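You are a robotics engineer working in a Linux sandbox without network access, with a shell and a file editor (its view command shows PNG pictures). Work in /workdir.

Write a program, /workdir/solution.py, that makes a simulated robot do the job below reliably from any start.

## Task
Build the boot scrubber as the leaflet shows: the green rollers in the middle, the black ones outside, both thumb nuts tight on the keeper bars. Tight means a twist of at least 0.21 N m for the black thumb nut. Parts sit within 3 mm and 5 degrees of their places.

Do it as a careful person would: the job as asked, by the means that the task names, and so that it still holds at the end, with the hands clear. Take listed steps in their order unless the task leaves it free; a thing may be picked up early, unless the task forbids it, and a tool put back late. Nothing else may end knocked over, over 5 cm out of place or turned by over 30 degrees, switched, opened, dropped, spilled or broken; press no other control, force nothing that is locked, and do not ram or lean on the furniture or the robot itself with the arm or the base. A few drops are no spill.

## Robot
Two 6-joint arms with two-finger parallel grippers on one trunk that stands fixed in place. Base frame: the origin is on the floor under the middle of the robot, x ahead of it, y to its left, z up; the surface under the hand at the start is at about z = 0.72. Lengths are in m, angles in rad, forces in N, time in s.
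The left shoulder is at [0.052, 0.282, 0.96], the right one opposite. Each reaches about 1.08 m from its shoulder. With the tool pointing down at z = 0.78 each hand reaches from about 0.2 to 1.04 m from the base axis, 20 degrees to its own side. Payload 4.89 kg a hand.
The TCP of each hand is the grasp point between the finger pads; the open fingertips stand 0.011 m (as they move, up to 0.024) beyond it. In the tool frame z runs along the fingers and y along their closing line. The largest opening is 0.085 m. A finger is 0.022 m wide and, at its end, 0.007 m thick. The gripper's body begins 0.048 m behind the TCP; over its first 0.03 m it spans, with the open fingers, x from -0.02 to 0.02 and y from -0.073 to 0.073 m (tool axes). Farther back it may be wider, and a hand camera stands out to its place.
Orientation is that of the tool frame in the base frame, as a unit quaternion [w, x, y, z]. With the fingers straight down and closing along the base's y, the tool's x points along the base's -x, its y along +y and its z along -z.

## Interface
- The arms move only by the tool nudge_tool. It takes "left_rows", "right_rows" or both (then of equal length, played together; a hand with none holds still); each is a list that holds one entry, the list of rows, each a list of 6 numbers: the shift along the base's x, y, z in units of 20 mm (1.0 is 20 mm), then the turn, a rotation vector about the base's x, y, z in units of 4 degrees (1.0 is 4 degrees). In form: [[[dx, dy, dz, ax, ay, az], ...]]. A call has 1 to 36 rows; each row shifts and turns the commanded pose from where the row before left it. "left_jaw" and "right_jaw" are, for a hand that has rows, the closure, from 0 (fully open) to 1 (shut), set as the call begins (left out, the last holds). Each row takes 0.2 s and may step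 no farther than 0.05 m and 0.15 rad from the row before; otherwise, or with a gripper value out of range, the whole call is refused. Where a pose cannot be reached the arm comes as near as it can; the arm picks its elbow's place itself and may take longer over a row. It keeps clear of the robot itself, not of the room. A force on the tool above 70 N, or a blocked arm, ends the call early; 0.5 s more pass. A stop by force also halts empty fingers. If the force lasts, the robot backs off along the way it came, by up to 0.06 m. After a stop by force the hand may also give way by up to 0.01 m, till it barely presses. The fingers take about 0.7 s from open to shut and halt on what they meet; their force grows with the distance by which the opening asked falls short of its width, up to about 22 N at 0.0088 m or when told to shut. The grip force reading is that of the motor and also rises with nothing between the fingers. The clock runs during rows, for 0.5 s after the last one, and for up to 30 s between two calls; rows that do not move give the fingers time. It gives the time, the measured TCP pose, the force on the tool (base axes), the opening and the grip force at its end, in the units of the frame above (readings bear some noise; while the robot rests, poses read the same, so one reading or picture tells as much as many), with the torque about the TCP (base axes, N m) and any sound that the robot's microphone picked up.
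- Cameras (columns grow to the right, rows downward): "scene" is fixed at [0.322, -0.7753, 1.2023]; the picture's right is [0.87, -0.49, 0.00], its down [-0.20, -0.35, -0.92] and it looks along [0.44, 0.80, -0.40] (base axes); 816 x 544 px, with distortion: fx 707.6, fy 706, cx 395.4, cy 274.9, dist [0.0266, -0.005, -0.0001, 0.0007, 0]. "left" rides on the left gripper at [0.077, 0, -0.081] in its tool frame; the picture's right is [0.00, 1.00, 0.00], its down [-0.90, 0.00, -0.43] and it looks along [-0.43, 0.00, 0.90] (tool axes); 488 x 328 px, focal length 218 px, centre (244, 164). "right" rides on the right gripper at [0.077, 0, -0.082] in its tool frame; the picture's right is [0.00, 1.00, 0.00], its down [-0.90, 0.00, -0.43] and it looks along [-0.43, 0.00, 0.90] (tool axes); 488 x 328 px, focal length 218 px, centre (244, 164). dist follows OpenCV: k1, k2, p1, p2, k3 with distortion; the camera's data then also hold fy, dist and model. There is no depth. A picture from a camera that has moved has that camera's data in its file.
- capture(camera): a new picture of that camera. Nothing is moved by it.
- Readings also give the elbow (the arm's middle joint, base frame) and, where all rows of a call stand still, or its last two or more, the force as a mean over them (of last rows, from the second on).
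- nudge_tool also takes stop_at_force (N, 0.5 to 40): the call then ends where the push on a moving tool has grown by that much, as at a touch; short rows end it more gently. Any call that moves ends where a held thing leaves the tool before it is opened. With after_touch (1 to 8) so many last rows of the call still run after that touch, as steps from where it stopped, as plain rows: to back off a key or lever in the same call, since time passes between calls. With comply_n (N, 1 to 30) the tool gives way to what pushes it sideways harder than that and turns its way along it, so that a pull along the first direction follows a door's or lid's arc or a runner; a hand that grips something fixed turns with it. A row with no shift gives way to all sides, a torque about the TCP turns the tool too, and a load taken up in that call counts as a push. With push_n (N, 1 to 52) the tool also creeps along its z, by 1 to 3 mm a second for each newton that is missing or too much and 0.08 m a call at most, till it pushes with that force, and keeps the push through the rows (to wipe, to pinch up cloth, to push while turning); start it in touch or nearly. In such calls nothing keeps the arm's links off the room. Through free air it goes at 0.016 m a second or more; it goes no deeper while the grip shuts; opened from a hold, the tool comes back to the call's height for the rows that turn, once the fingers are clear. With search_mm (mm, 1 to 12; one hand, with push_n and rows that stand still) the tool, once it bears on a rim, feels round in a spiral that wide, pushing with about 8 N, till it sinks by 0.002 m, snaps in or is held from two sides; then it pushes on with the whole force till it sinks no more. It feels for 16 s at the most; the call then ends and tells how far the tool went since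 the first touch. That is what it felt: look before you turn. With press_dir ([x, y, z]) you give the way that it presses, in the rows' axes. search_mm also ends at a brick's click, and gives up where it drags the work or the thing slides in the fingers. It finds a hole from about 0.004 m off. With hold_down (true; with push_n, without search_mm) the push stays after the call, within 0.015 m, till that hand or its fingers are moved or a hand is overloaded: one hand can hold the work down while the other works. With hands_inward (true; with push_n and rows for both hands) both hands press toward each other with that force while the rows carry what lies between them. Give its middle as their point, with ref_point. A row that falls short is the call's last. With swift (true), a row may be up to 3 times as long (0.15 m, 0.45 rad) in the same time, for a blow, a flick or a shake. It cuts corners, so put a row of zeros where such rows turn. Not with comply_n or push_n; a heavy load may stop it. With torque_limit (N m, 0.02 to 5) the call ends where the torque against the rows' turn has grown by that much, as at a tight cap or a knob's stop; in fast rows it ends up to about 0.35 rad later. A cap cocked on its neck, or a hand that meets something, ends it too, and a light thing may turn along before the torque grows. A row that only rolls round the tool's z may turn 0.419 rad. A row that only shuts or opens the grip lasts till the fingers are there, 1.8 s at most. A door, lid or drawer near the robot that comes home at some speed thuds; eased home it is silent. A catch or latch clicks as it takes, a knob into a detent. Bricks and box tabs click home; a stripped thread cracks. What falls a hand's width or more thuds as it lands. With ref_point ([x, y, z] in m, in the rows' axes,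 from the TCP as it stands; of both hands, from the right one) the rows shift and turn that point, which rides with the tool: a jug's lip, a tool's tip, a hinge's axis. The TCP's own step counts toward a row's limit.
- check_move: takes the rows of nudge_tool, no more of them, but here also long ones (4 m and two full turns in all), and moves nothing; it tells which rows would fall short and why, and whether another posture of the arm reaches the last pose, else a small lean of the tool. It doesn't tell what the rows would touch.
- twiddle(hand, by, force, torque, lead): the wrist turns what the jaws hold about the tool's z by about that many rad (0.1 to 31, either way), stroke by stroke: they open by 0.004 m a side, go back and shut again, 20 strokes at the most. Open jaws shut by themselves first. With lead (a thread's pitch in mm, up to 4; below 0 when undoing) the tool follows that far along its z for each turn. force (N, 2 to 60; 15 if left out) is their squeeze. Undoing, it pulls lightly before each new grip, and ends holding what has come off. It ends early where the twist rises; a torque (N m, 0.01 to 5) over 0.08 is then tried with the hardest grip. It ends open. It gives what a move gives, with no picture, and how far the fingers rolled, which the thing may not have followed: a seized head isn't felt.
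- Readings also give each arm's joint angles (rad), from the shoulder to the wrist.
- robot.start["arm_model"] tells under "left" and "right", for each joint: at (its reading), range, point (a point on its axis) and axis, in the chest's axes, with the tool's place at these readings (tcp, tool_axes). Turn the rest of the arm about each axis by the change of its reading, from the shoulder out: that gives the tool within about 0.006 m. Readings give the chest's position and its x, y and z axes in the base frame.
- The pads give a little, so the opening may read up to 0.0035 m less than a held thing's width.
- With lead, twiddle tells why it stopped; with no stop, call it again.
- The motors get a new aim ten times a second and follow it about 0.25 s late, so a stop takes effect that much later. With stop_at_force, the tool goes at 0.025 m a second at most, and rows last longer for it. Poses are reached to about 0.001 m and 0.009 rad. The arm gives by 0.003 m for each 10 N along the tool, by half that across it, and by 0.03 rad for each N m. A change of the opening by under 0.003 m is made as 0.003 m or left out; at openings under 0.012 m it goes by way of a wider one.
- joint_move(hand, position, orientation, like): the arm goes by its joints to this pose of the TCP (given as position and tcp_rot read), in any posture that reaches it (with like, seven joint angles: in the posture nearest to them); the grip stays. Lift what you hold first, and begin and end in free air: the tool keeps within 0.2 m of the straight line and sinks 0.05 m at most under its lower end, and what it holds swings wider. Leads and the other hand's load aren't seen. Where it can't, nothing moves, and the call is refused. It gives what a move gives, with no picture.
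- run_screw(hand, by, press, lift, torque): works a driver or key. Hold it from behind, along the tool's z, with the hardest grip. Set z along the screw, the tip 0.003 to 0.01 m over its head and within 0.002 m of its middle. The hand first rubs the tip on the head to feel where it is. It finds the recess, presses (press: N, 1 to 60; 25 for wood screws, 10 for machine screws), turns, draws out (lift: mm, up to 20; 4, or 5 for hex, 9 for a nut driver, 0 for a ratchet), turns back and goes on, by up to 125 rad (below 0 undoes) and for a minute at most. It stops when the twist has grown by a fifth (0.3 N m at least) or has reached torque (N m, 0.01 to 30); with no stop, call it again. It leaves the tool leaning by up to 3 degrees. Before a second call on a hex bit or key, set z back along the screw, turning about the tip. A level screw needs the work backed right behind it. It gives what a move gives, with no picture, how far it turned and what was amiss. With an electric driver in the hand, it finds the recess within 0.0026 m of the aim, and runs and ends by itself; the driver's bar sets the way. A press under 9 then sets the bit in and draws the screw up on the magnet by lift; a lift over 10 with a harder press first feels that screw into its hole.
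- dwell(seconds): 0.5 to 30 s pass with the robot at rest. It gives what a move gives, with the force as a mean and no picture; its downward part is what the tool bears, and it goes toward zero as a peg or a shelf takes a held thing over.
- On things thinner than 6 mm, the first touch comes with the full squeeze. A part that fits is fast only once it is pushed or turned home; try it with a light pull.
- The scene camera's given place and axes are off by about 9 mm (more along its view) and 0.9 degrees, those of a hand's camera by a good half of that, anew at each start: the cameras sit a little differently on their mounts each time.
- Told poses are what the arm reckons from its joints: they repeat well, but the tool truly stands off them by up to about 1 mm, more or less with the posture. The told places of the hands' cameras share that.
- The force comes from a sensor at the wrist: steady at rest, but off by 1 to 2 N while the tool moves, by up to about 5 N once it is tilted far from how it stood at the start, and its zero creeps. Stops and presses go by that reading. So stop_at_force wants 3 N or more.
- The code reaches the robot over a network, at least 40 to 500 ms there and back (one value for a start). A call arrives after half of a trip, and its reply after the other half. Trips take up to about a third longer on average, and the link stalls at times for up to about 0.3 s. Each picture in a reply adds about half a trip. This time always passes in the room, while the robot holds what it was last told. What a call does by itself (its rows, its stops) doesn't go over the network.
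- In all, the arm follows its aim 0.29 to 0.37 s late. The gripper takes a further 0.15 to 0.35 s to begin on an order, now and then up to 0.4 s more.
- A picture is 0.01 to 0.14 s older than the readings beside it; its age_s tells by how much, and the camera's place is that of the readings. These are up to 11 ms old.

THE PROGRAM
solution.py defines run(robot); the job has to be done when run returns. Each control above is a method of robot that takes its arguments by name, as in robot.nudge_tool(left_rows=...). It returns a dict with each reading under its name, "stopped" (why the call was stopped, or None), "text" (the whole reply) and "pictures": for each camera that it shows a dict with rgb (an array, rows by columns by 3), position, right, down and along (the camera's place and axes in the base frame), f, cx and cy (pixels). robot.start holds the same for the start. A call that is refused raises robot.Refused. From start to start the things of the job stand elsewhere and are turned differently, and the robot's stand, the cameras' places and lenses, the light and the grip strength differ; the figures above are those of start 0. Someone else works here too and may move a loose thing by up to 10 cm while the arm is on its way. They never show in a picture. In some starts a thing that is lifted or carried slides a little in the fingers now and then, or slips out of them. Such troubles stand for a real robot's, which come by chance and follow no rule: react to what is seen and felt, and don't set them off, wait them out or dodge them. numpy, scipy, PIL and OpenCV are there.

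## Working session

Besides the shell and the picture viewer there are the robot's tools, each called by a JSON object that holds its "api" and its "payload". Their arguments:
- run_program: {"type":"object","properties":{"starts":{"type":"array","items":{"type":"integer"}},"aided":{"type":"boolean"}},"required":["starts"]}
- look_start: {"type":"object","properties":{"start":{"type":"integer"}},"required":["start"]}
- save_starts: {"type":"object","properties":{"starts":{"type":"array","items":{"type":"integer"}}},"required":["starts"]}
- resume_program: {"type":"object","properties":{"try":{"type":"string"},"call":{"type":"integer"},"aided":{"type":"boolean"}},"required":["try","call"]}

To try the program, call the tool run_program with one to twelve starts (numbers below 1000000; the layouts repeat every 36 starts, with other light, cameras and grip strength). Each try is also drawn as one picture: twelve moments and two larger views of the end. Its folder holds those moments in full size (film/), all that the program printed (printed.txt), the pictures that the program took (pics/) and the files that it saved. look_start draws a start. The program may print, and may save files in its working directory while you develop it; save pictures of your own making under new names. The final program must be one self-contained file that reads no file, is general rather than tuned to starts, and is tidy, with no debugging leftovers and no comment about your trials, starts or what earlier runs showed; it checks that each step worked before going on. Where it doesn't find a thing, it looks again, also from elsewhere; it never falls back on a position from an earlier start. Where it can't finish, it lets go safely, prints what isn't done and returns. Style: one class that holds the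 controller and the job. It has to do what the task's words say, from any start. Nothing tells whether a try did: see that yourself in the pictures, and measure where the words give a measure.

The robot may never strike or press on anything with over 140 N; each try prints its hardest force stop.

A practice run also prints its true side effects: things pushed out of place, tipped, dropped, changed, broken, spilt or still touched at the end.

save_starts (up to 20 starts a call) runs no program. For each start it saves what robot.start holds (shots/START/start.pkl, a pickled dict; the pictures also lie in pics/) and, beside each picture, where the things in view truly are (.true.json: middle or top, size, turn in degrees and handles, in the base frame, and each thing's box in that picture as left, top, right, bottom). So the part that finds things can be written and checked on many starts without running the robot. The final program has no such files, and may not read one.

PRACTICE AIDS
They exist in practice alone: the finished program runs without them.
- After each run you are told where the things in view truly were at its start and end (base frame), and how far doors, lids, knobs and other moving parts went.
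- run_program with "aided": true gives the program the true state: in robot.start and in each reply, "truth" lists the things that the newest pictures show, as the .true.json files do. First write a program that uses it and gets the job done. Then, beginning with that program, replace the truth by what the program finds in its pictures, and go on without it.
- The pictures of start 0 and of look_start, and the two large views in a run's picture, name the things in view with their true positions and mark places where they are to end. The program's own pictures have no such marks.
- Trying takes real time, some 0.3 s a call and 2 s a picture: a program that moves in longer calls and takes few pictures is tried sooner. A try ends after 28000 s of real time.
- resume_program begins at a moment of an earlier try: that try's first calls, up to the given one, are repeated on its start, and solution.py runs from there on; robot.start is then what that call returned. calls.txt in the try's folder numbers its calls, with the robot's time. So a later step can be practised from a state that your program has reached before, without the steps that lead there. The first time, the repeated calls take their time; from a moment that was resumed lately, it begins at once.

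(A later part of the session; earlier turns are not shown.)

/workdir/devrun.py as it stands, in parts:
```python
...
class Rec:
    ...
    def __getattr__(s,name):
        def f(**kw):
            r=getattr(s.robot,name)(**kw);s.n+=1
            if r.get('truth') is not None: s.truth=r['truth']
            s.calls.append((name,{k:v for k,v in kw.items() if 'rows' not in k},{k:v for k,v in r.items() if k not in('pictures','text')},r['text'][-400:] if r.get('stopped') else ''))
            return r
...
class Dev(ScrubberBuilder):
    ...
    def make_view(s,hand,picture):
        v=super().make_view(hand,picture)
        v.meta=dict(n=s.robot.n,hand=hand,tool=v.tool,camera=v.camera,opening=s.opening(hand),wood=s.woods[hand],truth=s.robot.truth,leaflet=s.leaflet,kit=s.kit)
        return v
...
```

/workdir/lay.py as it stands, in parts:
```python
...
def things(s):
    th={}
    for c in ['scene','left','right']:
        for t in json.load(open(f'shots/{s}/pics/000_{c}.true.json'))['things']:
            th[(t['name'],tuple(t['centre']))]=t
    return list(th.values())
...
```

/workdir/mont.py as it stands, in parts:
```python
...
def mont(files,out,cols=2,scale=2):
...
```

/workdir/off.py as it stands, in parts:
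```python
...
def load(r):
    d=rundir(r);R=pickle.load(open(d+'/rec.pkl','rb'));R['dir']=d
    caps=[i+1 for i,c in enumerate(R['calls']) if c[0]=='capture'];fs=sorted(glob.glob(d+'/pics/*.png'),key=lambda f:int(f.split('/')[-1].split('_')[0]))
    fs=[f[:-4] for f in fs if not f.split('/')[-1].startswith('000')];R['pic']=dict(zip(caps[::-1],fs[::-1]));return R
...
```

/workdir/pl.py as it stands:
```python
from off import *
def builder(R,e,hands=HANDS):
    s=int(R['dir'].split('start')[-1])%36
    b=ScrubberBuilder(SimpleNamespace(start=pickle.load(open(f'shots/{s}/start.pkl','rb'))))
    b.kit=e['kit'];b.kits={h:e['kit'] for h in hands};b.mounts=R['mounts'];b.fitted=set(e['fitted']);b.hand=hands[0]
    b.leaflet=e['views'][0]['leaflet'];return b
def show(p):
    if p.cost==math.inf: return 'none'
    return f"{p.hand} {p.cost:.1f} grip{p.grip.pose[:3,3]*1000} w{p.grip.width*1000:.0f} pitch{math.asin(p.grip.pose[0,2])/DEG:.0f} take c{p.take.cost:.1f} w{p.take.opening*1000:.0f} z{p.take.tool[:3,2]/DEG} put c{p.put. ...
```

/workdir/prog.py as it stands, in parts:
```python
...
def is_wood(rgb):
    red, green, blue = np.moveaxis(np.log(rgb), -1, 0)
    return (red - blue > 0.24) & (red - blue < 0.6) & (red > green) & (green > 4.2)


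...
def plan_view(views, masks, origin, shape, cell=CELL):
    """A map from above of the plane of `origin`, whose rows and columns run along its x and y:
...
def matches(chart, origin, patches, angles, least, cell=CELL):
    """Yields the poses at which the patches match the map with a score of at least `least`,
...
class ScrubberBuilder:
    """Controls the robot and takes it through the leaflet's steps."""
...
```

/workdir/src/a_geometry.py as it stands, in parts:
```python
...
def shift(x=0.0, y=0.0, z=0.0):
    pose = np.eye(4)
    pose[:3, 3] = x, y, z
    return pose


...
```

View /workdir/view/a.png

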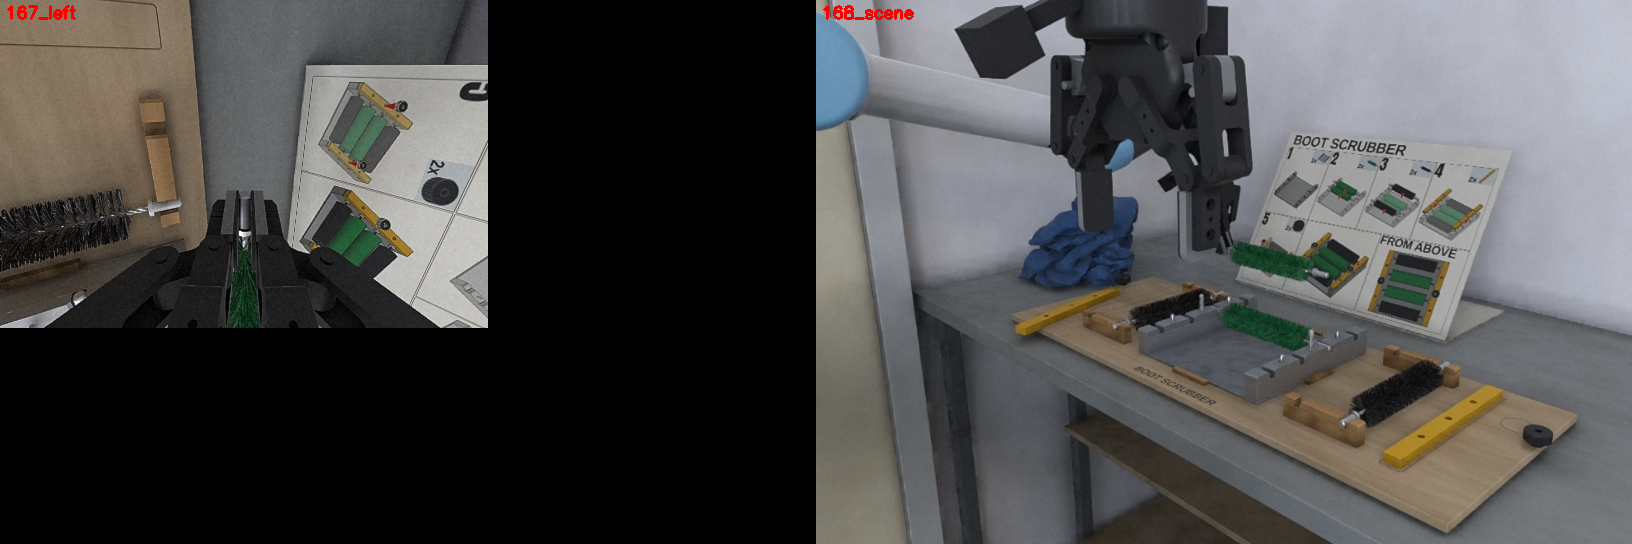

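```bash
cd /workdir && cat > t5.py <<'EOF'
from pl import *
from lay import things
for s in range(36):
    st=pickle.load(open(f'shots/{s}/start.pkl','rb'));b=ScrubberBuilder(SimpleNamespace(start=st))
    V=[b.make_view(h,st['pictures'][h]) for h in HANDS]
    cell, origin = 5 * MM, shift(0.2, -0.8, BENCH_Z + BOARD_THICKNESS)
    chart = plan_view(V, [is_wood(v.rgb).astype(np.float32) for v in V],origin, (220, 340), cell)
    patches = [(-0.19, 0.17, -0.41, 0.41, -0.5), (-0.155, 0.135, -0.375, 0.375, 1.0),(-0.11, 0.11, -0.25, 0.25, 0.0), (-0.1, 0.1, -0.1, 0.1, -0.5)]
    p,sc=next(matches(chart, origin, patches, np.arange(-70, 71, 2) * DEG, 0.0, cell))
    f=[t for t in things(s) if t['name'].endswith('frame')][0]
    print(s,'%.2f'%sc,((p[:2,3]-f['centre'][:2])*1000).round(),round(math.atan2(p[1,0],p[0,0])/DEG-f['yaw']-90),end=' | ')
    if s==23:
        print(st['left_position'],st['right_position'],st['left_tcp_rot'],st['right_tcp_rot'])
        mont([st['pictures'][h]['rgb'][...,::-1] for h in('left','right','scene')]+[((chart[::-1,::-1]+1)*127).astype('u1')[...,None].repeat(3,2)],'view/a.png',2,.8)
R=pickle.load(open('runs/015_start23/rec.pkl','rb'));print([(c[0],c[2]['right_position'],c[3]) for c in R['calls']])
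EOF
python3 t5.py
```

```text
0 1.43 [ 2. -5.] 0 | 1 1.39 [-3. -0.] 0 | 2 1.23 [-8. -0.] -2 | 3 1.28 [-8. -5.] 0 | 4 1.47 [-3. -5.] 0 | 5 1.36 [ 2. -0.] 0 | 6 1.23 [-3. -0.] 2 | 7 1.23 [-3. -0.] 0 | 8 1.37 [2. 5.] 0 | 9 1.08 [ 2. -0.] -2 | 10 1.38 [ 2. -5.] 0 | Traceback (most recent call last):
  File "/workdir/t5.py", line 10, in <module>
    f=[t for t in things(s) if t['name'].endswith('frame')][0]
      ~~~~~~~~~~~~~~~~~~~~~~~~~~~~~~~~~~~~~~~~~~~~~~~~~~~~~^^^
IndexError: list index out of range
```

View /workdir/view/a.png

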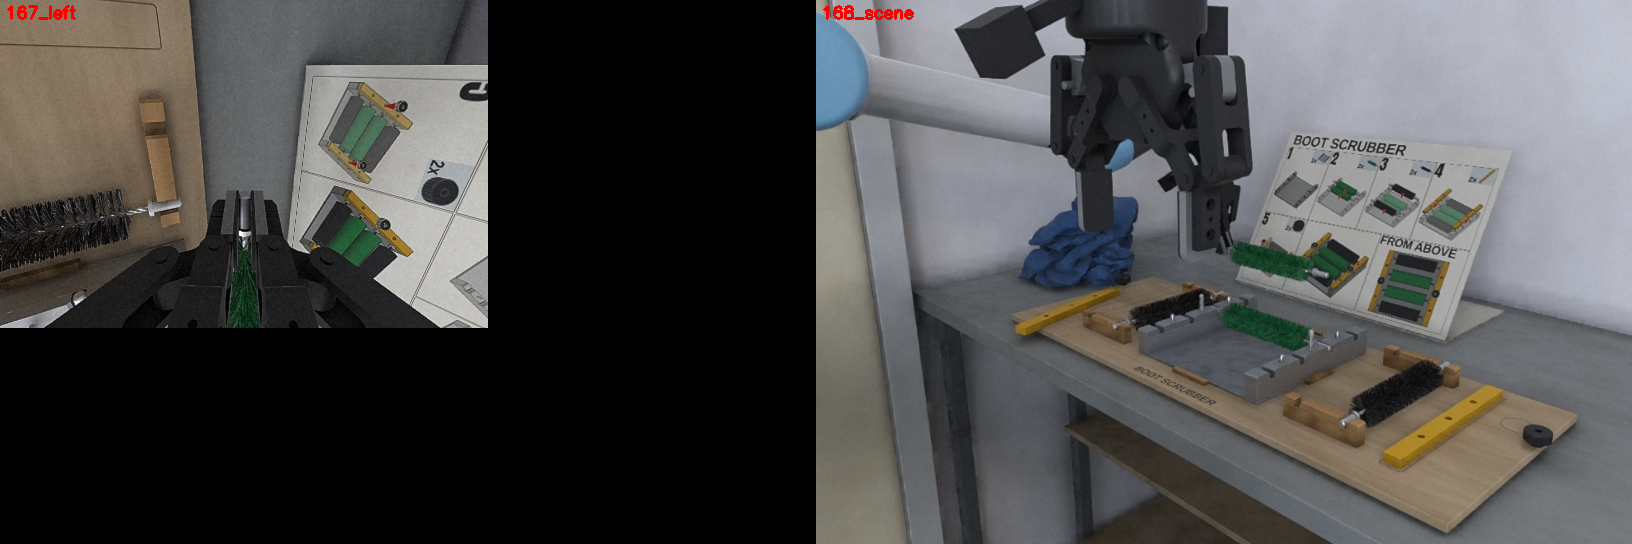

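```bash
cd /workdir && python3 - <<'EOF'
s=open('t5.py').read()
s=s.replace("endswith('frame')][0]","endswith('frame')]\n    if not f: print(s,'%.2f'%sc,end=' | ');continue\n    f=f[0]")
open('t5.py','w').write(s)
EOF
python3 t5.py
```

```text
0 1.43 [ 2. -5.] 0 | 1 1.39 [-3. -0.] 0 | 2 1.23 [-8. -0.] -2 | 3 1.28 [-8. -5.] 0 | 4 1.47 [-3. -5.] 0 | 5 1.36 [ 2. -0.] 0 | 6 1.23 [-3. -0.] 2 | 7 1.23 [-3. -0.] 0 | 8 1.37 [2. 5.] 0 | 9 1.08 [ 2. -0.] -2 | 10 1.38 [ 2. -5.] 0 | 11 1.14 | 12 1.30 [ 2. -0.] 0 | 13 1.30 [-3.  5.] 0 | 14 1.37 [-8. -5.] 0 | 15 1.28 [ 2. -0.] 0 | 16 1.33 [-3.  5.] 2 | 17 1.17 [ 2. -5.] 0 | 18 1.40 [  2. -10.] 0 | 19 1.41 [ 2. -5.] 0 | 20 1.47 [-3.  5.] 0 | 21 1.16 [ 2. -0.] 0 | 22 1.16 [7. 5.] 2 | 23 1.44 [ 1. -3.] -1 | [0.4292, 0.4839, 1.0623] [0.4718, 0.0472, 1.0729] [0.0, 0.0, 1.0, 0.0] [0.0, 0.0, 1.0, -0.001]
24 1.28 [-3.  5.] 0 | 25 1.11 [ 2. -0.] 0 | 26 1.13 [ 2. -5.] 2 | 27 1.30 [-8. -5.] 0 | 28 1.35 [ 2. -5.] 0 | 29 1.39 [ 7. -0.] 0 | 30 1.24 [ 2. -5.] 0 | 31 1.39 [2. 5.] 0 | 32 1.23 [ -3. -10.] 0 | 33 1.06 | 34 1.31 [ 2. -0.] 0 | 35 1.32 [-3.  5.] 0 | [('nudge_tool', [0.4718, 0.0472, 1.0728], ''), ('nudge_tool', [0.5402, 0.3061, 0.9546], '')]
```

```bash
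cd /workdir && ls && wc -l src/*.py && cat src/a_geometry.py
```

```text
__pycache__
ba.py
col.py
dev.py
devrun.py
exp1.py
lay.py
layouts.txt
lg.sh
m0.pkl
meas.py
mk.sh
mont.py
off.py
pics
pl.py
prog.py
runs
shots
sm.py
solution.py
src
start0
t1.py
t2.py
t3.py
t4.py
t5.py
view
x0.npy
  298 src/a_geometry.py
  211 src/b_vision.py
  111 src/c_grips.py
  791 src/d_job.py
 1411 total
"""Builds the boot scrubber: green rollers, black rollers, keeper bars, thumb nuts.

Poses are 4 x 4 matrices in the robot's base frame and lengths are in metres, except
that the bounds of solids are written in millimetres. The kit's axes have their origin
on the board under the middle of the scrubber's frame, with x away from the robot.
"""
import functools
import itertools
import math
from collections import namedtuple
from types import SimpleNamespace

import cv2
import numpy as np
from numpy.linalg import inv, norm
from scipy.spatial.transform import Rotation

MM = 0.001
DEG = math.pi / 180
HANDS = ("right", "left")
UP = np.array([0.0, 0.0, 1.0])
DOWN = np.diag([-1.0, 1.0, -1.0, 1.0])      # the tool pointing down, closing along y

Solid = namedtuple("Solid", "centre half axis")
Mark = namedtuple("Mark", "feature pieces facing squareness", defaults=[None, 0.35])
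Fit = namedtuple("Fit", "change match points")


class Trouble(Exception):
    """A step did not work out."""


# ---------------------------------------------------------------------------- geometry

def shift(x=0.0, y=0.0, z=0.0):
    pose = np.eye(4)
    pose[:3, 3] = x, y, z
    return pose


def turn(x=0.0, y=0.0, z=0.0):
    """The rotation by the rotation vector (x, y, z)."""
    pose = np.eye(4)
    pose[:3, :3] = cv2.Rodrigues(np.array([x, y, z], float))[0]
    return pose


def nudge(change):
    return shift(*change[:3]) @ turn(*change[3:6])


def moved(pose, points):
    return np.asarray(points) @ pose[:3, :3].T + pose[:3, 3]


def angle_between(a, b):
    return math.atan2(norm(np.cross(a, b)), np.dot(a, b))


def swing(a, b):
    """The rotation vector of the shortest turn from direction a to direction b."""
    axis = np.cross(a, b)
    return axis / max(norm(axis), 1e-9) * angle_between(a, b)


def solid(x, y, z, axis=None):
    """The box between these bounds (mm), or the cylinder along `axis` that fills it."""
    bounds = np.sort([x, y, z], axis=1) * MM
    return Solid(bounds.mean(axis=1), (bounds[:, 1] - bounds[:, 0]) / 2, axis)


def vertices(body, sides=24):
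    if body.axis is None:
        return body.centre + body.half * np.array(list(itertools.product((-1, 1), repeat=3)))
    angles = np.arange(sides) * 2 * math.pi / sides
    ring = np.c_[np.cos(angles), np.sin(angles)] / math.cos(math.pi / sides)
    ends = (-1, 1) if body.half[body.axis] else (0,)
    return body.centre + body.half * np.vstack([np.insert(ring, body.axis, e, 1) for e in ends])


def skin(body, step):
    """Points about `step` apart on the surface of a solid."""
    lines = [np.linspace(-1, 1, math.ceil(2 * half / step) + 1) for half in body.half]
    grid = np.array(list(itertools.product(*lines)))
    grid = grid[np.abs(grid).max(axis=1) == 1]
    if body.axis is not None:
        across = [i for i in range(3) if i != body.axis]
        square = grid[:, across]
        scale = np.abs(square).max(axis=1) / np.maximum(norm(square, axis=1), 1e-9)
        grid[:, across] = square * scale[:, None]
    return body.centre + body.half * grid


def distance(body, points):
    """Signed distances of points, given in the solid's axes, from its surface."""
    local = np.abs(points - body.centre)
    if body.axis is None:
        over = local - body.half
    else:
        a, b, c = body.axis, (body.axis + 1) % 3, (body.axis + 2) % 3
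        over = np.c_[local[:, a] - body.half[a], np.hypot(local[:, b], local[:, c]) - body.half[b]]
    return norm(np.maximum(over, 0), axis=1) + np.minimum(over.max(axis=1), 0)


def clearance(obstacles, points, radii=0.0):
    """The least distance of points (or balls) from obstacles, given as (pose, solids)."""
    least = 0.05
    middle = points.mean(axis=0)
    extent = norm(points - middle, axis=1).max() + np.max(radii)
    for pose, solids in obstacles:
        local = (points - pose[:3, 3]) @ pose[:3, :3]
        centre = (middle - pose[:3, 3]) @ pose[:3, :3]
        for body in solids:
            if (np.abs(centre - body.centre) - body.half).max() < extent + least:
                least = min(least, (distance(body, local) - radii).min())
    return least


# ------------------------------------------------------------------- the kit and bench

SIDES = (-1, 1)
BENCH_Z = 0.72
BOARD_THICKNESS = 12 * MM
BOARD = solid((-155, 135), (-375, 375), (-12, 0))
BENCH = solid((-212, 400), (-640, 640), (-50, -12))
WALLS = [solid((-600, 600), (615, 700), (-50, 900)), solid((420, 500), (-800, 700), (-50, 900))]
FRAME = ([solid((-110, 110), (-110, 110), (0, 4))]
         + [solid((-110, 110), (s * 90, s * 110), (0, 36)) for s in SIDES]
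         + [solid((-3, 3), (s * 97, s * 103), (36, 62), 2) for s in SIDES]
         + [solid((r * 53, r * 59), (s * 97, s * 103), (36, 48), 2) for r in SIDES for s in SIDES])
CLEATS = ([solid((s * 110, s * 117), (-22, 22), (0, 6)) for s in SIDES]
          + [solid((-22, 22), (s * 110, s * 117), (0, 6)) for s in SIDES])
CRADLES = [solid((r * 92, r * 108), (s * 148, s * 246), (0, 26)) for r in SIDES for s in SIDES]
LEAFLET = solid((0, 60), (-210, 210), (0, 297))         # from its foot, up along the sheet
LEAFLET_PRINT = solid((0, 1), (-220, 220), (18, 310))
LEAFLET_LEAN = 26 * DEG

BRUSH = solid((-69, 69), (-18.5, 18.5), (-18.5, 18.5), 0)
COLLARS = [solid((s * 86, s * 89), (-6.5, 6.5), (-6.5, 6.5), 0) for s in SIDES]
JOURNALS = [solid((s * 89, s * 110), (-3.5, 3.5), (-3.5, 3.5), 0) for s in SIDES]
BAR = solid((-110, 110), (-10, 10), (-6, 6))
NUT_HEAD = solid((-14, 14), (-14, 14), (-5.5, 5.5), 2)
NUT_BOSS = solid((-7, 7), (-7, 7), (-10.5, -5.5), 2)
CHAMFERED_HEAD = np.vstack([vertices(solid((-r, r), (-r, r), (-z, z), 2))
                            for r, z in ((13.9, 4.3), (12.9, 5.4))])


def holes(xs, z, radius):
    return [vertices(solid((x - radius, x + radius), (-radius, radius), (z, z), 2), 12) for x in xs]


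def edges(*ends):
    """Straight edges (x0, y0, x1, y1, z in mm) whose face lies to their right from above."""
    return [np.array([(x0, y0, z), (x1, y1, z)]) * MM for x0, y0, x1, y1, z in ends]


def wall_marks(s):
    """The outer edges of the top of the frame's wall on side s, without its slots."""
    teeth = ((-106, -93), (-75, -37), (-19, 19), (37, 75), (93, 106))
    return [Mark("steel", edges(*[(s * a, s * 110, s * b, s * 110, 36) for a, b in teeth],
                                (s * 108.3, s * 108, s * 108.3, s * 92, 36),
                                (s * -108.3, s * 92, s * -108.3, s * 108, 36)))]


def bar_marks(s):
    """The bar's wide face on side s, with its holes, and its narrow face on that side."""
    corners = vertices(BAR)
    return [Mark("yellow", [corners[corners[:, 2] * s > 0]], s * UP, 0.55),
            Mark("hole", holes((-56, 0, 56), 6 * s, 3.5), s * UP, 0.55),
            Mark("yellow", [corners[corners[:, 1] * s > 0]], np.array([0, s, 0]), 0.55)]


def fitted_bar_marks(side):
    """The top of the bar on this side of the frame: its pins in their holes, its stud, and
    its long edges, each only where no side face shows under it."""
    stud = np.vstack(holes([0], 48, 3.5) + holes([0], 61.5, 3))
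    marks = [Mark("hole", holes((-56, 56), 48, 3.5) + [stud])]
    marks += [Mark("yellow", edges((s * -108, s * 10, s * 108, s * 10, 48)), np.array([0, -s, 0]), 0)
              for s in SIDES]
    return [mark._replace(pieces=[piece + (0, side * 0.1, 0) for piece in mark.pieces])
            for mark in marks]


FLOOR_MARKS = [Mark("steel", edges(*[(s * 109.7, s * a, s * 109.7, s * b, 4)
                                     for s in SIDES for a, b in ((80, 27), (-27, -80))]))]
STUD_MARKS = [Mark("hole", [vertices(solid((-3, 3), (s * 97, s * 103), (48, 61.7), 2), 12)])
              for s in SIDES]
FRAME_MARKS = wall_marks(-1) + wall_marks(1) + FLOOR_MARKS

ROLLER = dict(
    solids=[BRUSH] + COLLARS + JOURNALS, width=37 * MM, outline=(140 * MM, 36 * MM), height=17 * MM,
    marks=[Mark("brush", [vertices(BRUSH) * (1, 0.97, 0.97)]),
           Mark("steel", [vertices(body, 12) for body in COLLARS + JOURNALS])])
KINDS = {
    "green roller": SimpleNamespace(colour="green", **ROLLER),
    "black roller": SimpleNamespace(colour="black", **ROLLER),
    "keeper bar": SimpleNamespace(
        colour="yellow", solids=[BAR], width=20 * MM, outline=(220 * MM, 20 * MM), height=5 * MM,
        marks=bar_marks(1) + bar_marks(-1)),
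    "thumb nut": SimpleNamespace(
        colour="black", solids=[NUT_HEAD, NUT_BOSS], width=28 * MM, outline=(26 * MM, 26 * MM),
        height=5 * MM,
        marks=[Mark("dark", [CHAMFERED_HEAD, vertices(NUT_BOSS)]),
               Mark("dark", holes([0], 5.0, 3.0), UP), Mark("dark", holes([0], -10.0, 3.0), -UP)]),
}

# The places of the parts in the kit's axes, in the order of the leaflet's steps.
PLACES = {
    "far green roller": ("green roller", shift(0.028, 0, 0.031) @ turn(z=90 * DEG)),
    "near green roller": ("green roller", shift(-0.028, 0, 0.031) @ turn(z=90 * DEG)),
    "far black roller": ("black roller", shift(0.084, 0, 0.031) @ turn(z=90 * DEG)),
    "near black roller": ("black roller", shift(-0.084, 0, 0.031) @ turn(z=90 * DEG)),
    "right keeper bar": ("keeper bar", shift(0, -0.1, 0.042)),
    "left keeper bar": ("keeper bar", shift(0, 0.1, 0.042)),
    "right thumb nut": ("thumb nut", shift(0, -0.1, 0.0585)),
    "left thumb nut": ("thumb nut", shift(0, 0.1, 0.0585)),
}


# --------------------------------------------------------------------------- the robot

FULL_OPENING = 0.0852


def fingertip(opening):
    """How far the fingertips stand beyond the TCP; their linkage swings on an arc."""
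    return math.sqrt(0.0575 ** 2 - (opening / 2 - 0.0057) ** 2) - 0.033


def finger_solids(opening):
    half, tip = opening / 2 / MM, fingertip(opening) / MM
    return [body for s in SIDES for body in (
        solid((-11, 11), (s * half, s * (half + 6.5)), (tip - 38, tip)),
        solid((-7.5, 7.5), (s * (half + 6), s * (half + 13)), (tip - 45, tip - 7)),
        solid((-14, 14), (s * half, s * (half + 31)), (tip - 58, tip - 42)))]


KNUCKLES = solid((-20, 20), (-70, 70), (-80, -50))
HAND_BODY = [KNUCKLES, solid((-40, 40), (-40, 40), (-190, -66), 2),
             solid((40, 104), (-18, 18), (-118, -72)), solid((-60, -35), (-20, 20), (-145, -95))]
LINK_RADII = np.array([0.05, 0.055, 0.065, 0.055, 0.05, 0.07])


@functools.lru_cache(maxsize=None)
def hand_skin(opening_mm):
    fingers = finger_solids(min(opening_mm * MM, FULL_OPENING))
    return np.vstack([skin(body, 8 * MM) for body in fingers]
                     + [skin(body, 16 * MM) for body in HAND_BODY])


def arm_geometry(model, chest):
    point, axis = np.array(model["point"]), np.array(model["axis"])
    return SimpleNamespace(
        shoulder=point[0] + chest, offset=(point[5] - point[0]) @ axis[1],
        upper=norm(np.cross(point[3] - point[1], axis[1])),
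        fore=norm(np.cross(point[4] - point[3], axis[1])),
        link=norm(np.cross(point[6] - point[5], axis[6])),
        hand=norm(np.cross(model["tcp"] - point[5], axis[5])))


def posture(arm, tool):
    """How the arm stands with its tool at this pose: the reach it has to spare, its heading,
    the roll of its wrist, and points on its links from the wrist to the elbow."""
    wrist = tool[:3, 3] - arm.hand * tool[:3, 2]
    x, y, _ = wrist - arm.shoulder
    heading = math.atan2(y, x) - math.asin(arm.offset / max(math.hypot(x, y), 0.2))
    side = np.array([-math.sin(heading), math.cos(heading), 0.0])
    link = np.cross(tool[:3, 2], side)
    link /= max(norm(link), 1e-9)
    joint = wrist - arm.link * link
    end = joint - arm.offset * side
    span = norm(end - arm.shoulder)
    along = (end - arm.shoulder) / span
    ahead = (arm.upper ** 2 - arm.fore ** 2 + span ** 2) / (2 * span)
    rise = math.sqrt(max(arm.upper ** 2 - ahead ** 2, 0))
    elbow = arm.shoulder + ahead * along + rise * np.cross(along, side)
    return SimpleNamespace(
        spare=arm.upper + arm.fore - span, heading=heading,
        roll=math.atan2(-tool[:3, 1] @ link, -tool[:3, 0] @ link),
        links=np.array([wrist, joint, end, 0.8 * end + 0.2 * elbow, (end + elbow) / 2, elbow]))


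def way(arm, start, goal, step, turn_step):
    """Poses from start to goal on a straight line, the wrist rolling within its range."""
    ends = []
    for pose in (start, goal):
        lean = swing(UP, -pose[:3, 2])
        level = turn(*-lean) @ pose @ DOWN
        yaw = math.atan2(level[1, 0], level[0, 0])
        stand = posture(arm, pose)
        yaw += 2 * math.pi * round((stand.heading + stand.roll - yaw) / (2 * math.pi))
        ends.append(np.r_[pose[:3, 3], lean, yaw])
    change = ends[1] - ends[0]
    count = max(1, math.ceil(norm(change[:3]) / step),
                math.ceil((norm(change[3:6]) + abs(change[6])) / turn_step))
    return [nudge(v) @ turn(z=v[6]) @ DOWN for v in np.linspace(*ends, count + 1)]
```

```bash
cd /workdir && cat src/b_vision.py
```

```text
# ------------------------------------------------------------------------------ vision

CELL = 2 * MM                       # of the maps that show the bench from above
LEAST_CONTRAST = {"steel": 0.035, "yellow": 0.05, "hole": 0.06, "dark": 0.07, "brush": 0.06}


def project(view, points):
    """The pixels of points that are given in the camera's axes."""
    return points[..., :2] / np.maximum(points[..., 2:], 0.005) * view.focal + view.centre


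def sample(image, pixels):
    pixels = np.clip(pixels, -9, 9999).astype(np.float32)
    return cv2.remap(image, pixels[..., 0], pixels[..., 1], cv2.INTER_LINEAR)


def cover(view, pose, solids, margin=0):
    """The mask of the pixels that these solids cover, widened by `margin` pixels."""
    mask = np.zeros(view.rgb.shape[:2], np.uint8)
    for body in solids:
        points = moved(inv(view.camera) @ pose, skin(body, max(body.half.max() / 2, 0.004)))
        points = points[points[:, 2] > 0.01]
        if len(points) > 2:
            hull = cv2.convexHull(np.round(project(view, points)).astype(np.int32))
            cv2.fillConvexPoly(mask, hull, 1)
    return cv2.dilate(mask, np.ones((2 * margin + 1,) * 2, np.uint8)) > 0


def masked(view, mask):
    """The same view with these pixels left out."""
    return SimpleNamespace(**{**vars(view), "free": view.free * ~mask})


def is_wood(rgb):
    red, green, blue = np.moveaxis(np.log(rgb), -1, 0)
    return (red - blue > 0.24) & (red - blue < 0.6) & (red > green) & (green > 4.2)


def colour_maps(rgb, wood):
    """Images of the features whose edges are fitted, and masks of the colours that are
    looked for. Both are relative to the board's wood, which cancels light and cast."""
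    red, green, blue = np.moveaxis(rgb / wood.astype(np.float32), -1, 0)
    light, reddish, bluish = np.log(green), np.log(red / green), np.log(blue / green)
    disc = cv2.getStructuringElement(cv2.MORPH_ELLIPSE, (7, 7))
    yellow = 1 + np.maximum(red + green - 2 * blue, 0)
    features = {"steel": blue, "dark": -red, "yellow": yellow, "hole": -yellow,
                "brush": cv2.GaussianBlur(cv2.morphologyEx(-red, cv2.MORPH_CLOSE, disc), (0, 0), 1)}
    is_green = (reddish < -0.4) & (bluish < 0.2)
    is_blue = (reddish < -0.3) & (bluish > 0.4)
    is_yellow = (bluish < -0.6) & (reddish > -0.2)
    masks = {"green": is_green, "blue": is_blue, "yellow": is_yellow,
             "black": np.clip((0.62 - green) / 0.26, 0, 1) * (bluish > -0.15) * ~is_green * ~is_blue,
             "white": (light > 0.22) & (bluish > 0.03)}
    return features, {name: mask.astype(np.float32) for name, mask in masks.items()}


def outline(view, pieces, to_camera):
    """Points about 3 pixels apart on the joint outline of convex pieces, with their pixels,
    the outline's inward normals there, and the share of it that each stands for."""
    rings = []
    for piece in pieces:
        pixels = project(view, moved(to_camera, piece))
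        if len(piece) == 2:
            first, second = np.array([0]), np.array([1])
        else:
            first = cv2.convexHull(pixels.astype(np.float32), returnPoints=False).ravel()
            second = np.roll(first, -1)
        along = pixels[second] - pixels[first]
        length = np.maximum(norm(along, axis=1), 1e-6)
        normal = np.c_[-along[:, 1], along[:, 0]] / length[:, None]
        count = np.clip(np.round(length / 3), 1, 80).astype(int)
        edge = np.repeat(np.arange(len(count)), count)
        part = (np.arange(len(edge)) - (np.cumsum(count) - count)[edge] + 0.5) / count[edge]
        points = piece[first[edge]] + part[:, None] * (piece[second] - piece[first])[edge]
        rings.append((points, normal[edge], np.minimum(length / count / 3, 1)[edge],
                      normal, (normal * pixels[first]).sum(axis=1)))
    points, normals, shares = (np.concatenate([ring[i] for ring in rings]) for i in range(3))
    pixels = project(view, moved(to_camera, points))
    outer = np.ones(len(points), bool)
    for *_, normal, level in rings:
        if len(normal) > 2:
            outer &= (pixels @ normal.T - level).min(axis=1) < 0.2
    return points[outer], pixels[outer], normals[outer], shares[outer]


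def find_edges(view, marks, to_camera, reach):
    """Looks for the picture's edges within `reach` pixels of the marks' outlines. Returns the
    visible outline points, their normals, the levels along these at which the edges lie,
    their weights and whether an edge was there."""
    steps = np.arange(-reach - 1.5, reach + 1.6, 0.5)
    found = [(np.zeros((0, 3)), np.zeros((0, 2)), np.zeros(0), np.zeros(0), np.zeros(0, bool))]
    eye = inv(to_camera)[:3, 3]
    for mark in marks:
        sight = eye - np.vstack(mark.pieces).mean(axis=0)
        if mark.facing is not None and mark.facing @ sight < mark.squareness * norm(sight):
            continue
        points, pixels, normals, shares = outline(view, mark.pieces, to_camera)
        lines = pixels[:, None] + steps[:, None] * normals[:, None]
        profile, free = sample(view.features[mark.feature], lines), sample(view.free, lines) > 0.99
        rise = profile[:, 4:] - profile[:, :-4]
        contrast = (rise / np.abs(profile[:, 4:] + profile[:, :-4] + 1e-6))[:, 1:-1]
        before, peak, after = rise[:, :-2], rise[:, 1:-1], rise[:, 2:]
        is_edge = ((peak >= before) & (peak > after) & free[:, 5:-1] & free[:, 1:-5]
                   & (contrast > LEAST_CONTRAST[mark.feature]))
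        merit = is_edge * contrast * np.exp(-0.7 * (steps[3:-3] / reach) ** 2)
        best = (np.arange(len(points)), merit.argmax(axis=1))
        there = is_edge[best]
        fine = (after - before)[best] / np.maximum((2 * peak - before - after)[best], 1e-6) / 2
        levels = (pixels * normals).sum(axis=1) + there * (steps[3:-3][best[1]] + fine / 2)
        weights = np.sqrt(shares) * (0.35 if mark.feature == "brush" else 1.0)
        seen = free[:, len(steps) // 2 - 4:len(steps) // 2 + 5].all(axis=1)
        found.append([item[seen] for item in (points, normals, levels, weights, there)])
    return [np.concatenate(items) for items in zip(*found)]


def fit_edges(sights, spread, reaches):
    """Finds the change that lays models on their edges in pictures. A sight is a view, its
    marks, and a function from the change to the model's pose in the camera's axes;
    `spread` tells how large each element of the change is expected to be."""
    spread = np.asarray(spread, float)
    state = np.zeros(len(spread))
    for reach in reaches:
        rows = []
        for view, marks, place in sights:
            points, normals, levels, weights, there = find_edges(
                view, marks, place(state * spread), reach)
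            misses = np.array([
                ((project(view, moved(place((state + probe) * spread), points)) * normals).sum(1)
                 - levels) * weights for probe in np.r_[[0 * state], 0.01 * np.eye(len(state))]])
            rows.append(np.c_[misses[0], (misses[1:] - misses[0]).T / 0.01, weights ** 2, there])
        rows = np.vstack(rows)
        miss, slope, share, there = rows[:, 0], rows[:, 1:-2], rows[:, -2], rows[:, -1]
        step = np.zeros(len(state))
        for scale in np.linspace(reach / 2, max(reach / 5, 0.5), 5):
            trust = there / (1 + ((miss + slope @ step) / scale) ** 2) / scale ** 2 / 4
            step = -np.linalg.solve(slope.T * trust @ slope + np.eye(len(state)),
                                    slope.T @ (trust * miss) + state)
        state = state + step
    close = there * np.exp(-((miss + slope @ step) / 1.0) ** 2 / 2)
    return Fit(state * spread, close @ share / max(share.sum(), 1e-6), share.sum())


def fit_pose(views, marks, pose, spread, reaches=(6, 4, 3, 2, 2)):
    """Refines a model's pose; `spread` is in mm and degrees, in the model's own axes."""
    sights = [(view, marks, lambda change, seen=inv(view.camera) @ pose: seen @ nudge(change))
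              for view in views]
    fit = fit_edges(sights, np.multiply(spread, [MM] * 3 + [DEG] * 3), reaches)
    return pose @ nudge(fit.change), fit


def best_fit(views, marks, starts, spread):
    """Fits a model from several starting poses, and returns the result that matches best."""
    tries = sorted((fit_pose(views, marks, start, spread, (7, 5, 3)) for start in starts),
                   key=lambda result: -result[1].match)
    return max((fit_pose(views, marks, pose, spread, (3, 2, 2)) for pose, _ in tries[:5]),
               key=lambda result: result[1].match)


def colour_share(views, kind, pose):
    """The share of the part's body, as far as it is in view, that has the part's colour."""
    inside = [cover(view, pose, kind.solids[:1]) * view.free for view in views]
    hits = sum((mask * view.masks[kind.colour]).sum() for mask, view in zip(inside, views))
    return hits / max(sum(mask.sum() for mask in inside), 1)


def plan_view(views, masks, origin, shape, cell=CELL):
    """A map from above of the plane of `origin`, whose rows and columns run along its x and y:
    1 where the masks show their colour, -1 where they don't, 0 where nothing is seen."""
    rows, columns = np.indices(shape)
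    points = np.dstack([rows * cell, columns * cell, 0 * rows])
    total, weight = np.zeros(shape), np.full(shape, 1e-3)
    for view, mask in zip(views, masks):
        seen = moved(inv(view.camera) @ origin, points)
        pixels = project(view, seen)
        steepness = (view.camera[2, 3] - origin[2, 3]) / norm(seen, axis=2)
        trust = sample(view.free, pixels) * steepness ** 4
        total += trust * (2 * sample(mask, pixels) - 1)
        weight += trust
    return (total / weight).astype(np.float32)


def stencil(patches, angle, cell=CELL):
    """A filter for maps, turned by `angle`: rectangles (x0, x1, y0, y1, weight), later ones
    replacing earlier ones, each with its weight spread over what is left of it."""
    size = math.ceil(max(math.hypot(max(-p[0], p[1]), max(-p[2], p[3])) for p in patches) / cell)
    rows, columns = (np.indices((2 * size + 1,) * 2) - size) * cell
    x = rows * math.cos(angle) + columns * math.sin(angle)
    y = columns * math.cos(angle) - rows * math.sin(angle)
    owner = np.zeros(x.shape, int)
    for number, (x0, x1, y0, y1, _) in enumerate(patches, 1):
        owner[(x >= x0) & (x <= x1) & (y >= y0) & (y <= y1)] = number
    weights = np.array([0] + [patch[4] for patch in patches])
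    return (weights / np.maximum(np.bincount(owner.ravel()), 1))[owner].astype(np.float32)


def matches(chart, origin, patches, angles, least, cell=CELL):
    """Yields the poses at which the patches match the map with a score of at least `least`,
    best first, each with its score."""
    scores = np.array([cv2.filter2D(chart, -1, stencil(patches, angle, cell),
                                    borderType=cv2.BORDER_CONSTANT) for angle in angles])
    best, which = scores.max(axis=0), scores.argmax(axis=0)
    rows, columns = np.indices(chart.shape)
    while best.max() >= least:
        row, column = np.unravel_index(best.argmax(), best.shape)
        angle = angles[which[row, column]]
        yield origin @ shift(row * cell, column * cell) @ turn(z=angle), float(best[row, column])
        x = ((rows - row) * math.cos(angle) + (columns - column) * math.sin(angle)) * cell
        y = ((columns - column) * math.cos(angle) - (rows - row) * math.sin(angle)) * cell
        best[(np.abs(x) < 1.5 * patches[-1][1]) & (np.abs(y) < 1.5 * patches[-1][3])] = 0
```

```bash
cd /workdir && cat src/c_grips.py
```

```text
# ------------------------------------------------------------------------------- grips

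Grip = namedtuple("Grip", "cost pose width")        # the tool's pose in the part's axes
Option = namedtuple("Option", "cost tool opening note", defaults=[None])
NO_OPTION = Option(math.inf, None, None)


def grips(width, offsets, pitches, depths, roll=0.0):
    """Grips across the part's y. The offset along its x (mm), the tool's pitch (degrees) and
    how far the fingertips pass its middle (mm) each come as {value: cost}."""
    return [Grip(a + b + c, turn(x=roll) @ shift(x=offset * MM) @ turn(y=pitch * DEG)
                 @ shift(z=fingertip(width) - depth * MM) @ DOWN, width)
            for offset, a in offsets.items() for pitch, b in pitches.items()
            for depth, c in depths.items()]


def both_signs(costs):
    return {sign * value: cost for value, cost in costs.items() for sign in SIDES}


def seating_grips(kind):
    """The grips in which a part can go to its place. A roller is held toward the end on the
    camera's side, so that the camera sees that end's collar."""
    width = KINDS[kind].width
    if kind == "thumb nut":
        return grips(width, {0: 0}, both_signs({0: 0, 8: 1, 15: 3}), {6: 0, 3.5: 2})
    if kind == "keeper bar":
        return grips(width, both_signs({0: 0, 20: 2, 40: 5}), both_signs({0: 0, 10: 1, 20: 3}),
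                     {3.5: 0, 1.5: 2.5})
    return grips(width, {-22: 0, -36: 0.8, -50: 3}, both_signs({0: 0, 10: 1, 20: 3}),
                 {11: 0, 7: 1, 4: 4})


def shifting_grips(kind):
    """The wider choice of grips in which a part can be laid down elsewhere."""
    width = KINDS[kind].width
    if kind == "thumb nut":
        pitches = {0: 0, 15: 0, 25: 0, 35: 0, 45: 0, 55: 0, 70: 0, 90: 0, 110: 0, 135: 0}
        return grips(width, {0: 0}, both_signs(pitches), {6: 0, 3.5: 1, 1: 4})
    offsets = both_signs({0: 0, 25: 0.5, 50: 3, 75: 8})
    pitches = both_signs({0: 0, 12: 0.5, 24: 1})
    if kind == "keeper bar":
        on_side = [grip for s in SIDES for grip in
                   grips(12 * MM, offsets, {0: 0}, {1: 1, -2: 0, -4: 2}, s * 90 * DEG)]
        return grips(width, offsets, pitches, {3.5: 0, 1: 2.5}) + on_side
    return grips(width, both_signs({0: 0, 25: 0.5, 50: 2}), pitches, {11: 0, 7: 1, 3: 4})


def spins(kind):
    """Turns of a part in itself, which change nothing about it."""
    if kind == "thumb nut":
        return [turn(z=angle * DEG) for angle in range(0, 360, 15)]
    rolls = [0] if kind == "keeper bar" else range(-36, 37, 6)
    return [turn(z=flip) @ turn(x=roll * DEG) for flip in (0, math.pi) for roll in rolls]


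def tidied(kind, pose, ahead):
    """The same pose of a part, with its axes chosen as level and upright as its shape allows.
    A bar with a face nearly on top is taken to rest on the opposite one."""
    x, y, z = pose[:3, :3].T
    upright = (UP - x[2] * x) / max(norm(UP - x[2] * x), 1e-9)
    if kind == "thumb nut":
        y = np.cross(z, ahead) if abs(z[2]) > 0.99 else np.cross(UP, z)
        x = np.cross(y / norm(y), z)
    elif kind != "keeper bar" or abs(z @ upright) > math.cos(15 * DEG):
        z = upright
    elif abs(y @ upright) > math.cos(15 * DEG):
        z = np.cross(x, upright)
    elif z[2] < 0:
        z = -z
    result = pose.copy()
    result[:3, :3] = np.c_[x, np.cross(z, x), z]
    return result


def attitudes(kind):
    """The ways in which a part may lie that its outline from above doesn't tell apart."""
    if kind == "thumb nut":
        return [turn(), turn(x=math.pi)] + [turn(z=azimuth * DEG) @ turn(y=tilt * DEG)
                                            for tilt in (28, 58, 90, 125)
                                            for azimuth in range(0, 360, 45)]
    rolls = (0, 45, 90, 135) if kind == "keeper bar" else (0,)
    return [shift(z=rise * MM) @ turn(y=pitch * DEG) @ turn(x=roll * DEG)
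            for rise in (0, -12, 12) for pitch in (0, -8, 8, -18, 18) for roll in rolls]


def slides(kind):
    """Ways in which a held part may have slid and turned between the fingers."""
    along = (0, -6, 6) if kind == "thumb nut" else (0, -7, 7, -14, 14, -24, 24)
    return [shift(x * MM, 0, z * MM) @ turn(y=pitch * DEG)
            for x in along for z in (0, -6) for pitch in (0, -6, 6, -14, 14)]


def resting_spots(kind):
    """Where on the board a part can be laid down, as (cost, pose in the kit's axes). It may be
    let go at a slant from which it falls flat; a nut on its head is first stood on edge."""
    if kind == "thumb nut":
        spots = [(x, s * y) for s in SIDES for x in (-0.09, -0.03, 0.03) for y in (0.2, 0.28, 0.33)]
        slants = ((0, 0, 10.5), (3, 12, 11.8), (3, -12, 11.8), (30, 90, 14), (30, -90, 14))
        return [(cost, shift(x, y, z * MM) @ turn(z=yaw * DEG) @ turn(y=slant * DEG))
                for x, y in spots for cost, slant, z in slants for yaw in range(0, 360, 45)]
    if kind == "keeper bar":
        spots = [shift(-0.02, s * y) for s in SIDES for y in (0.275, 0.295, 0.32, 0.345)]
        spots += [shift(-0.137, y) @ turn(z=90 * DEG) for y in (-0.15, 0, 0.15)]
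        slants = ((0, 0, 6), (5, 42, 11.5), (5, -42, 11.5))
        return [(cost, spot @ shift(z=z * MM) @ turn(z=flip) @ turn(x=slant * DEG))
                for spot in spots for cost, slant, z in slants for flip in (0, math.pi)]
    return [(0, shift(0, s * y, 0.0215) @ turn(z=flip))
            for s in SIDES for y in (0.166, 0.228) for flip in (0, math.pi)]
```

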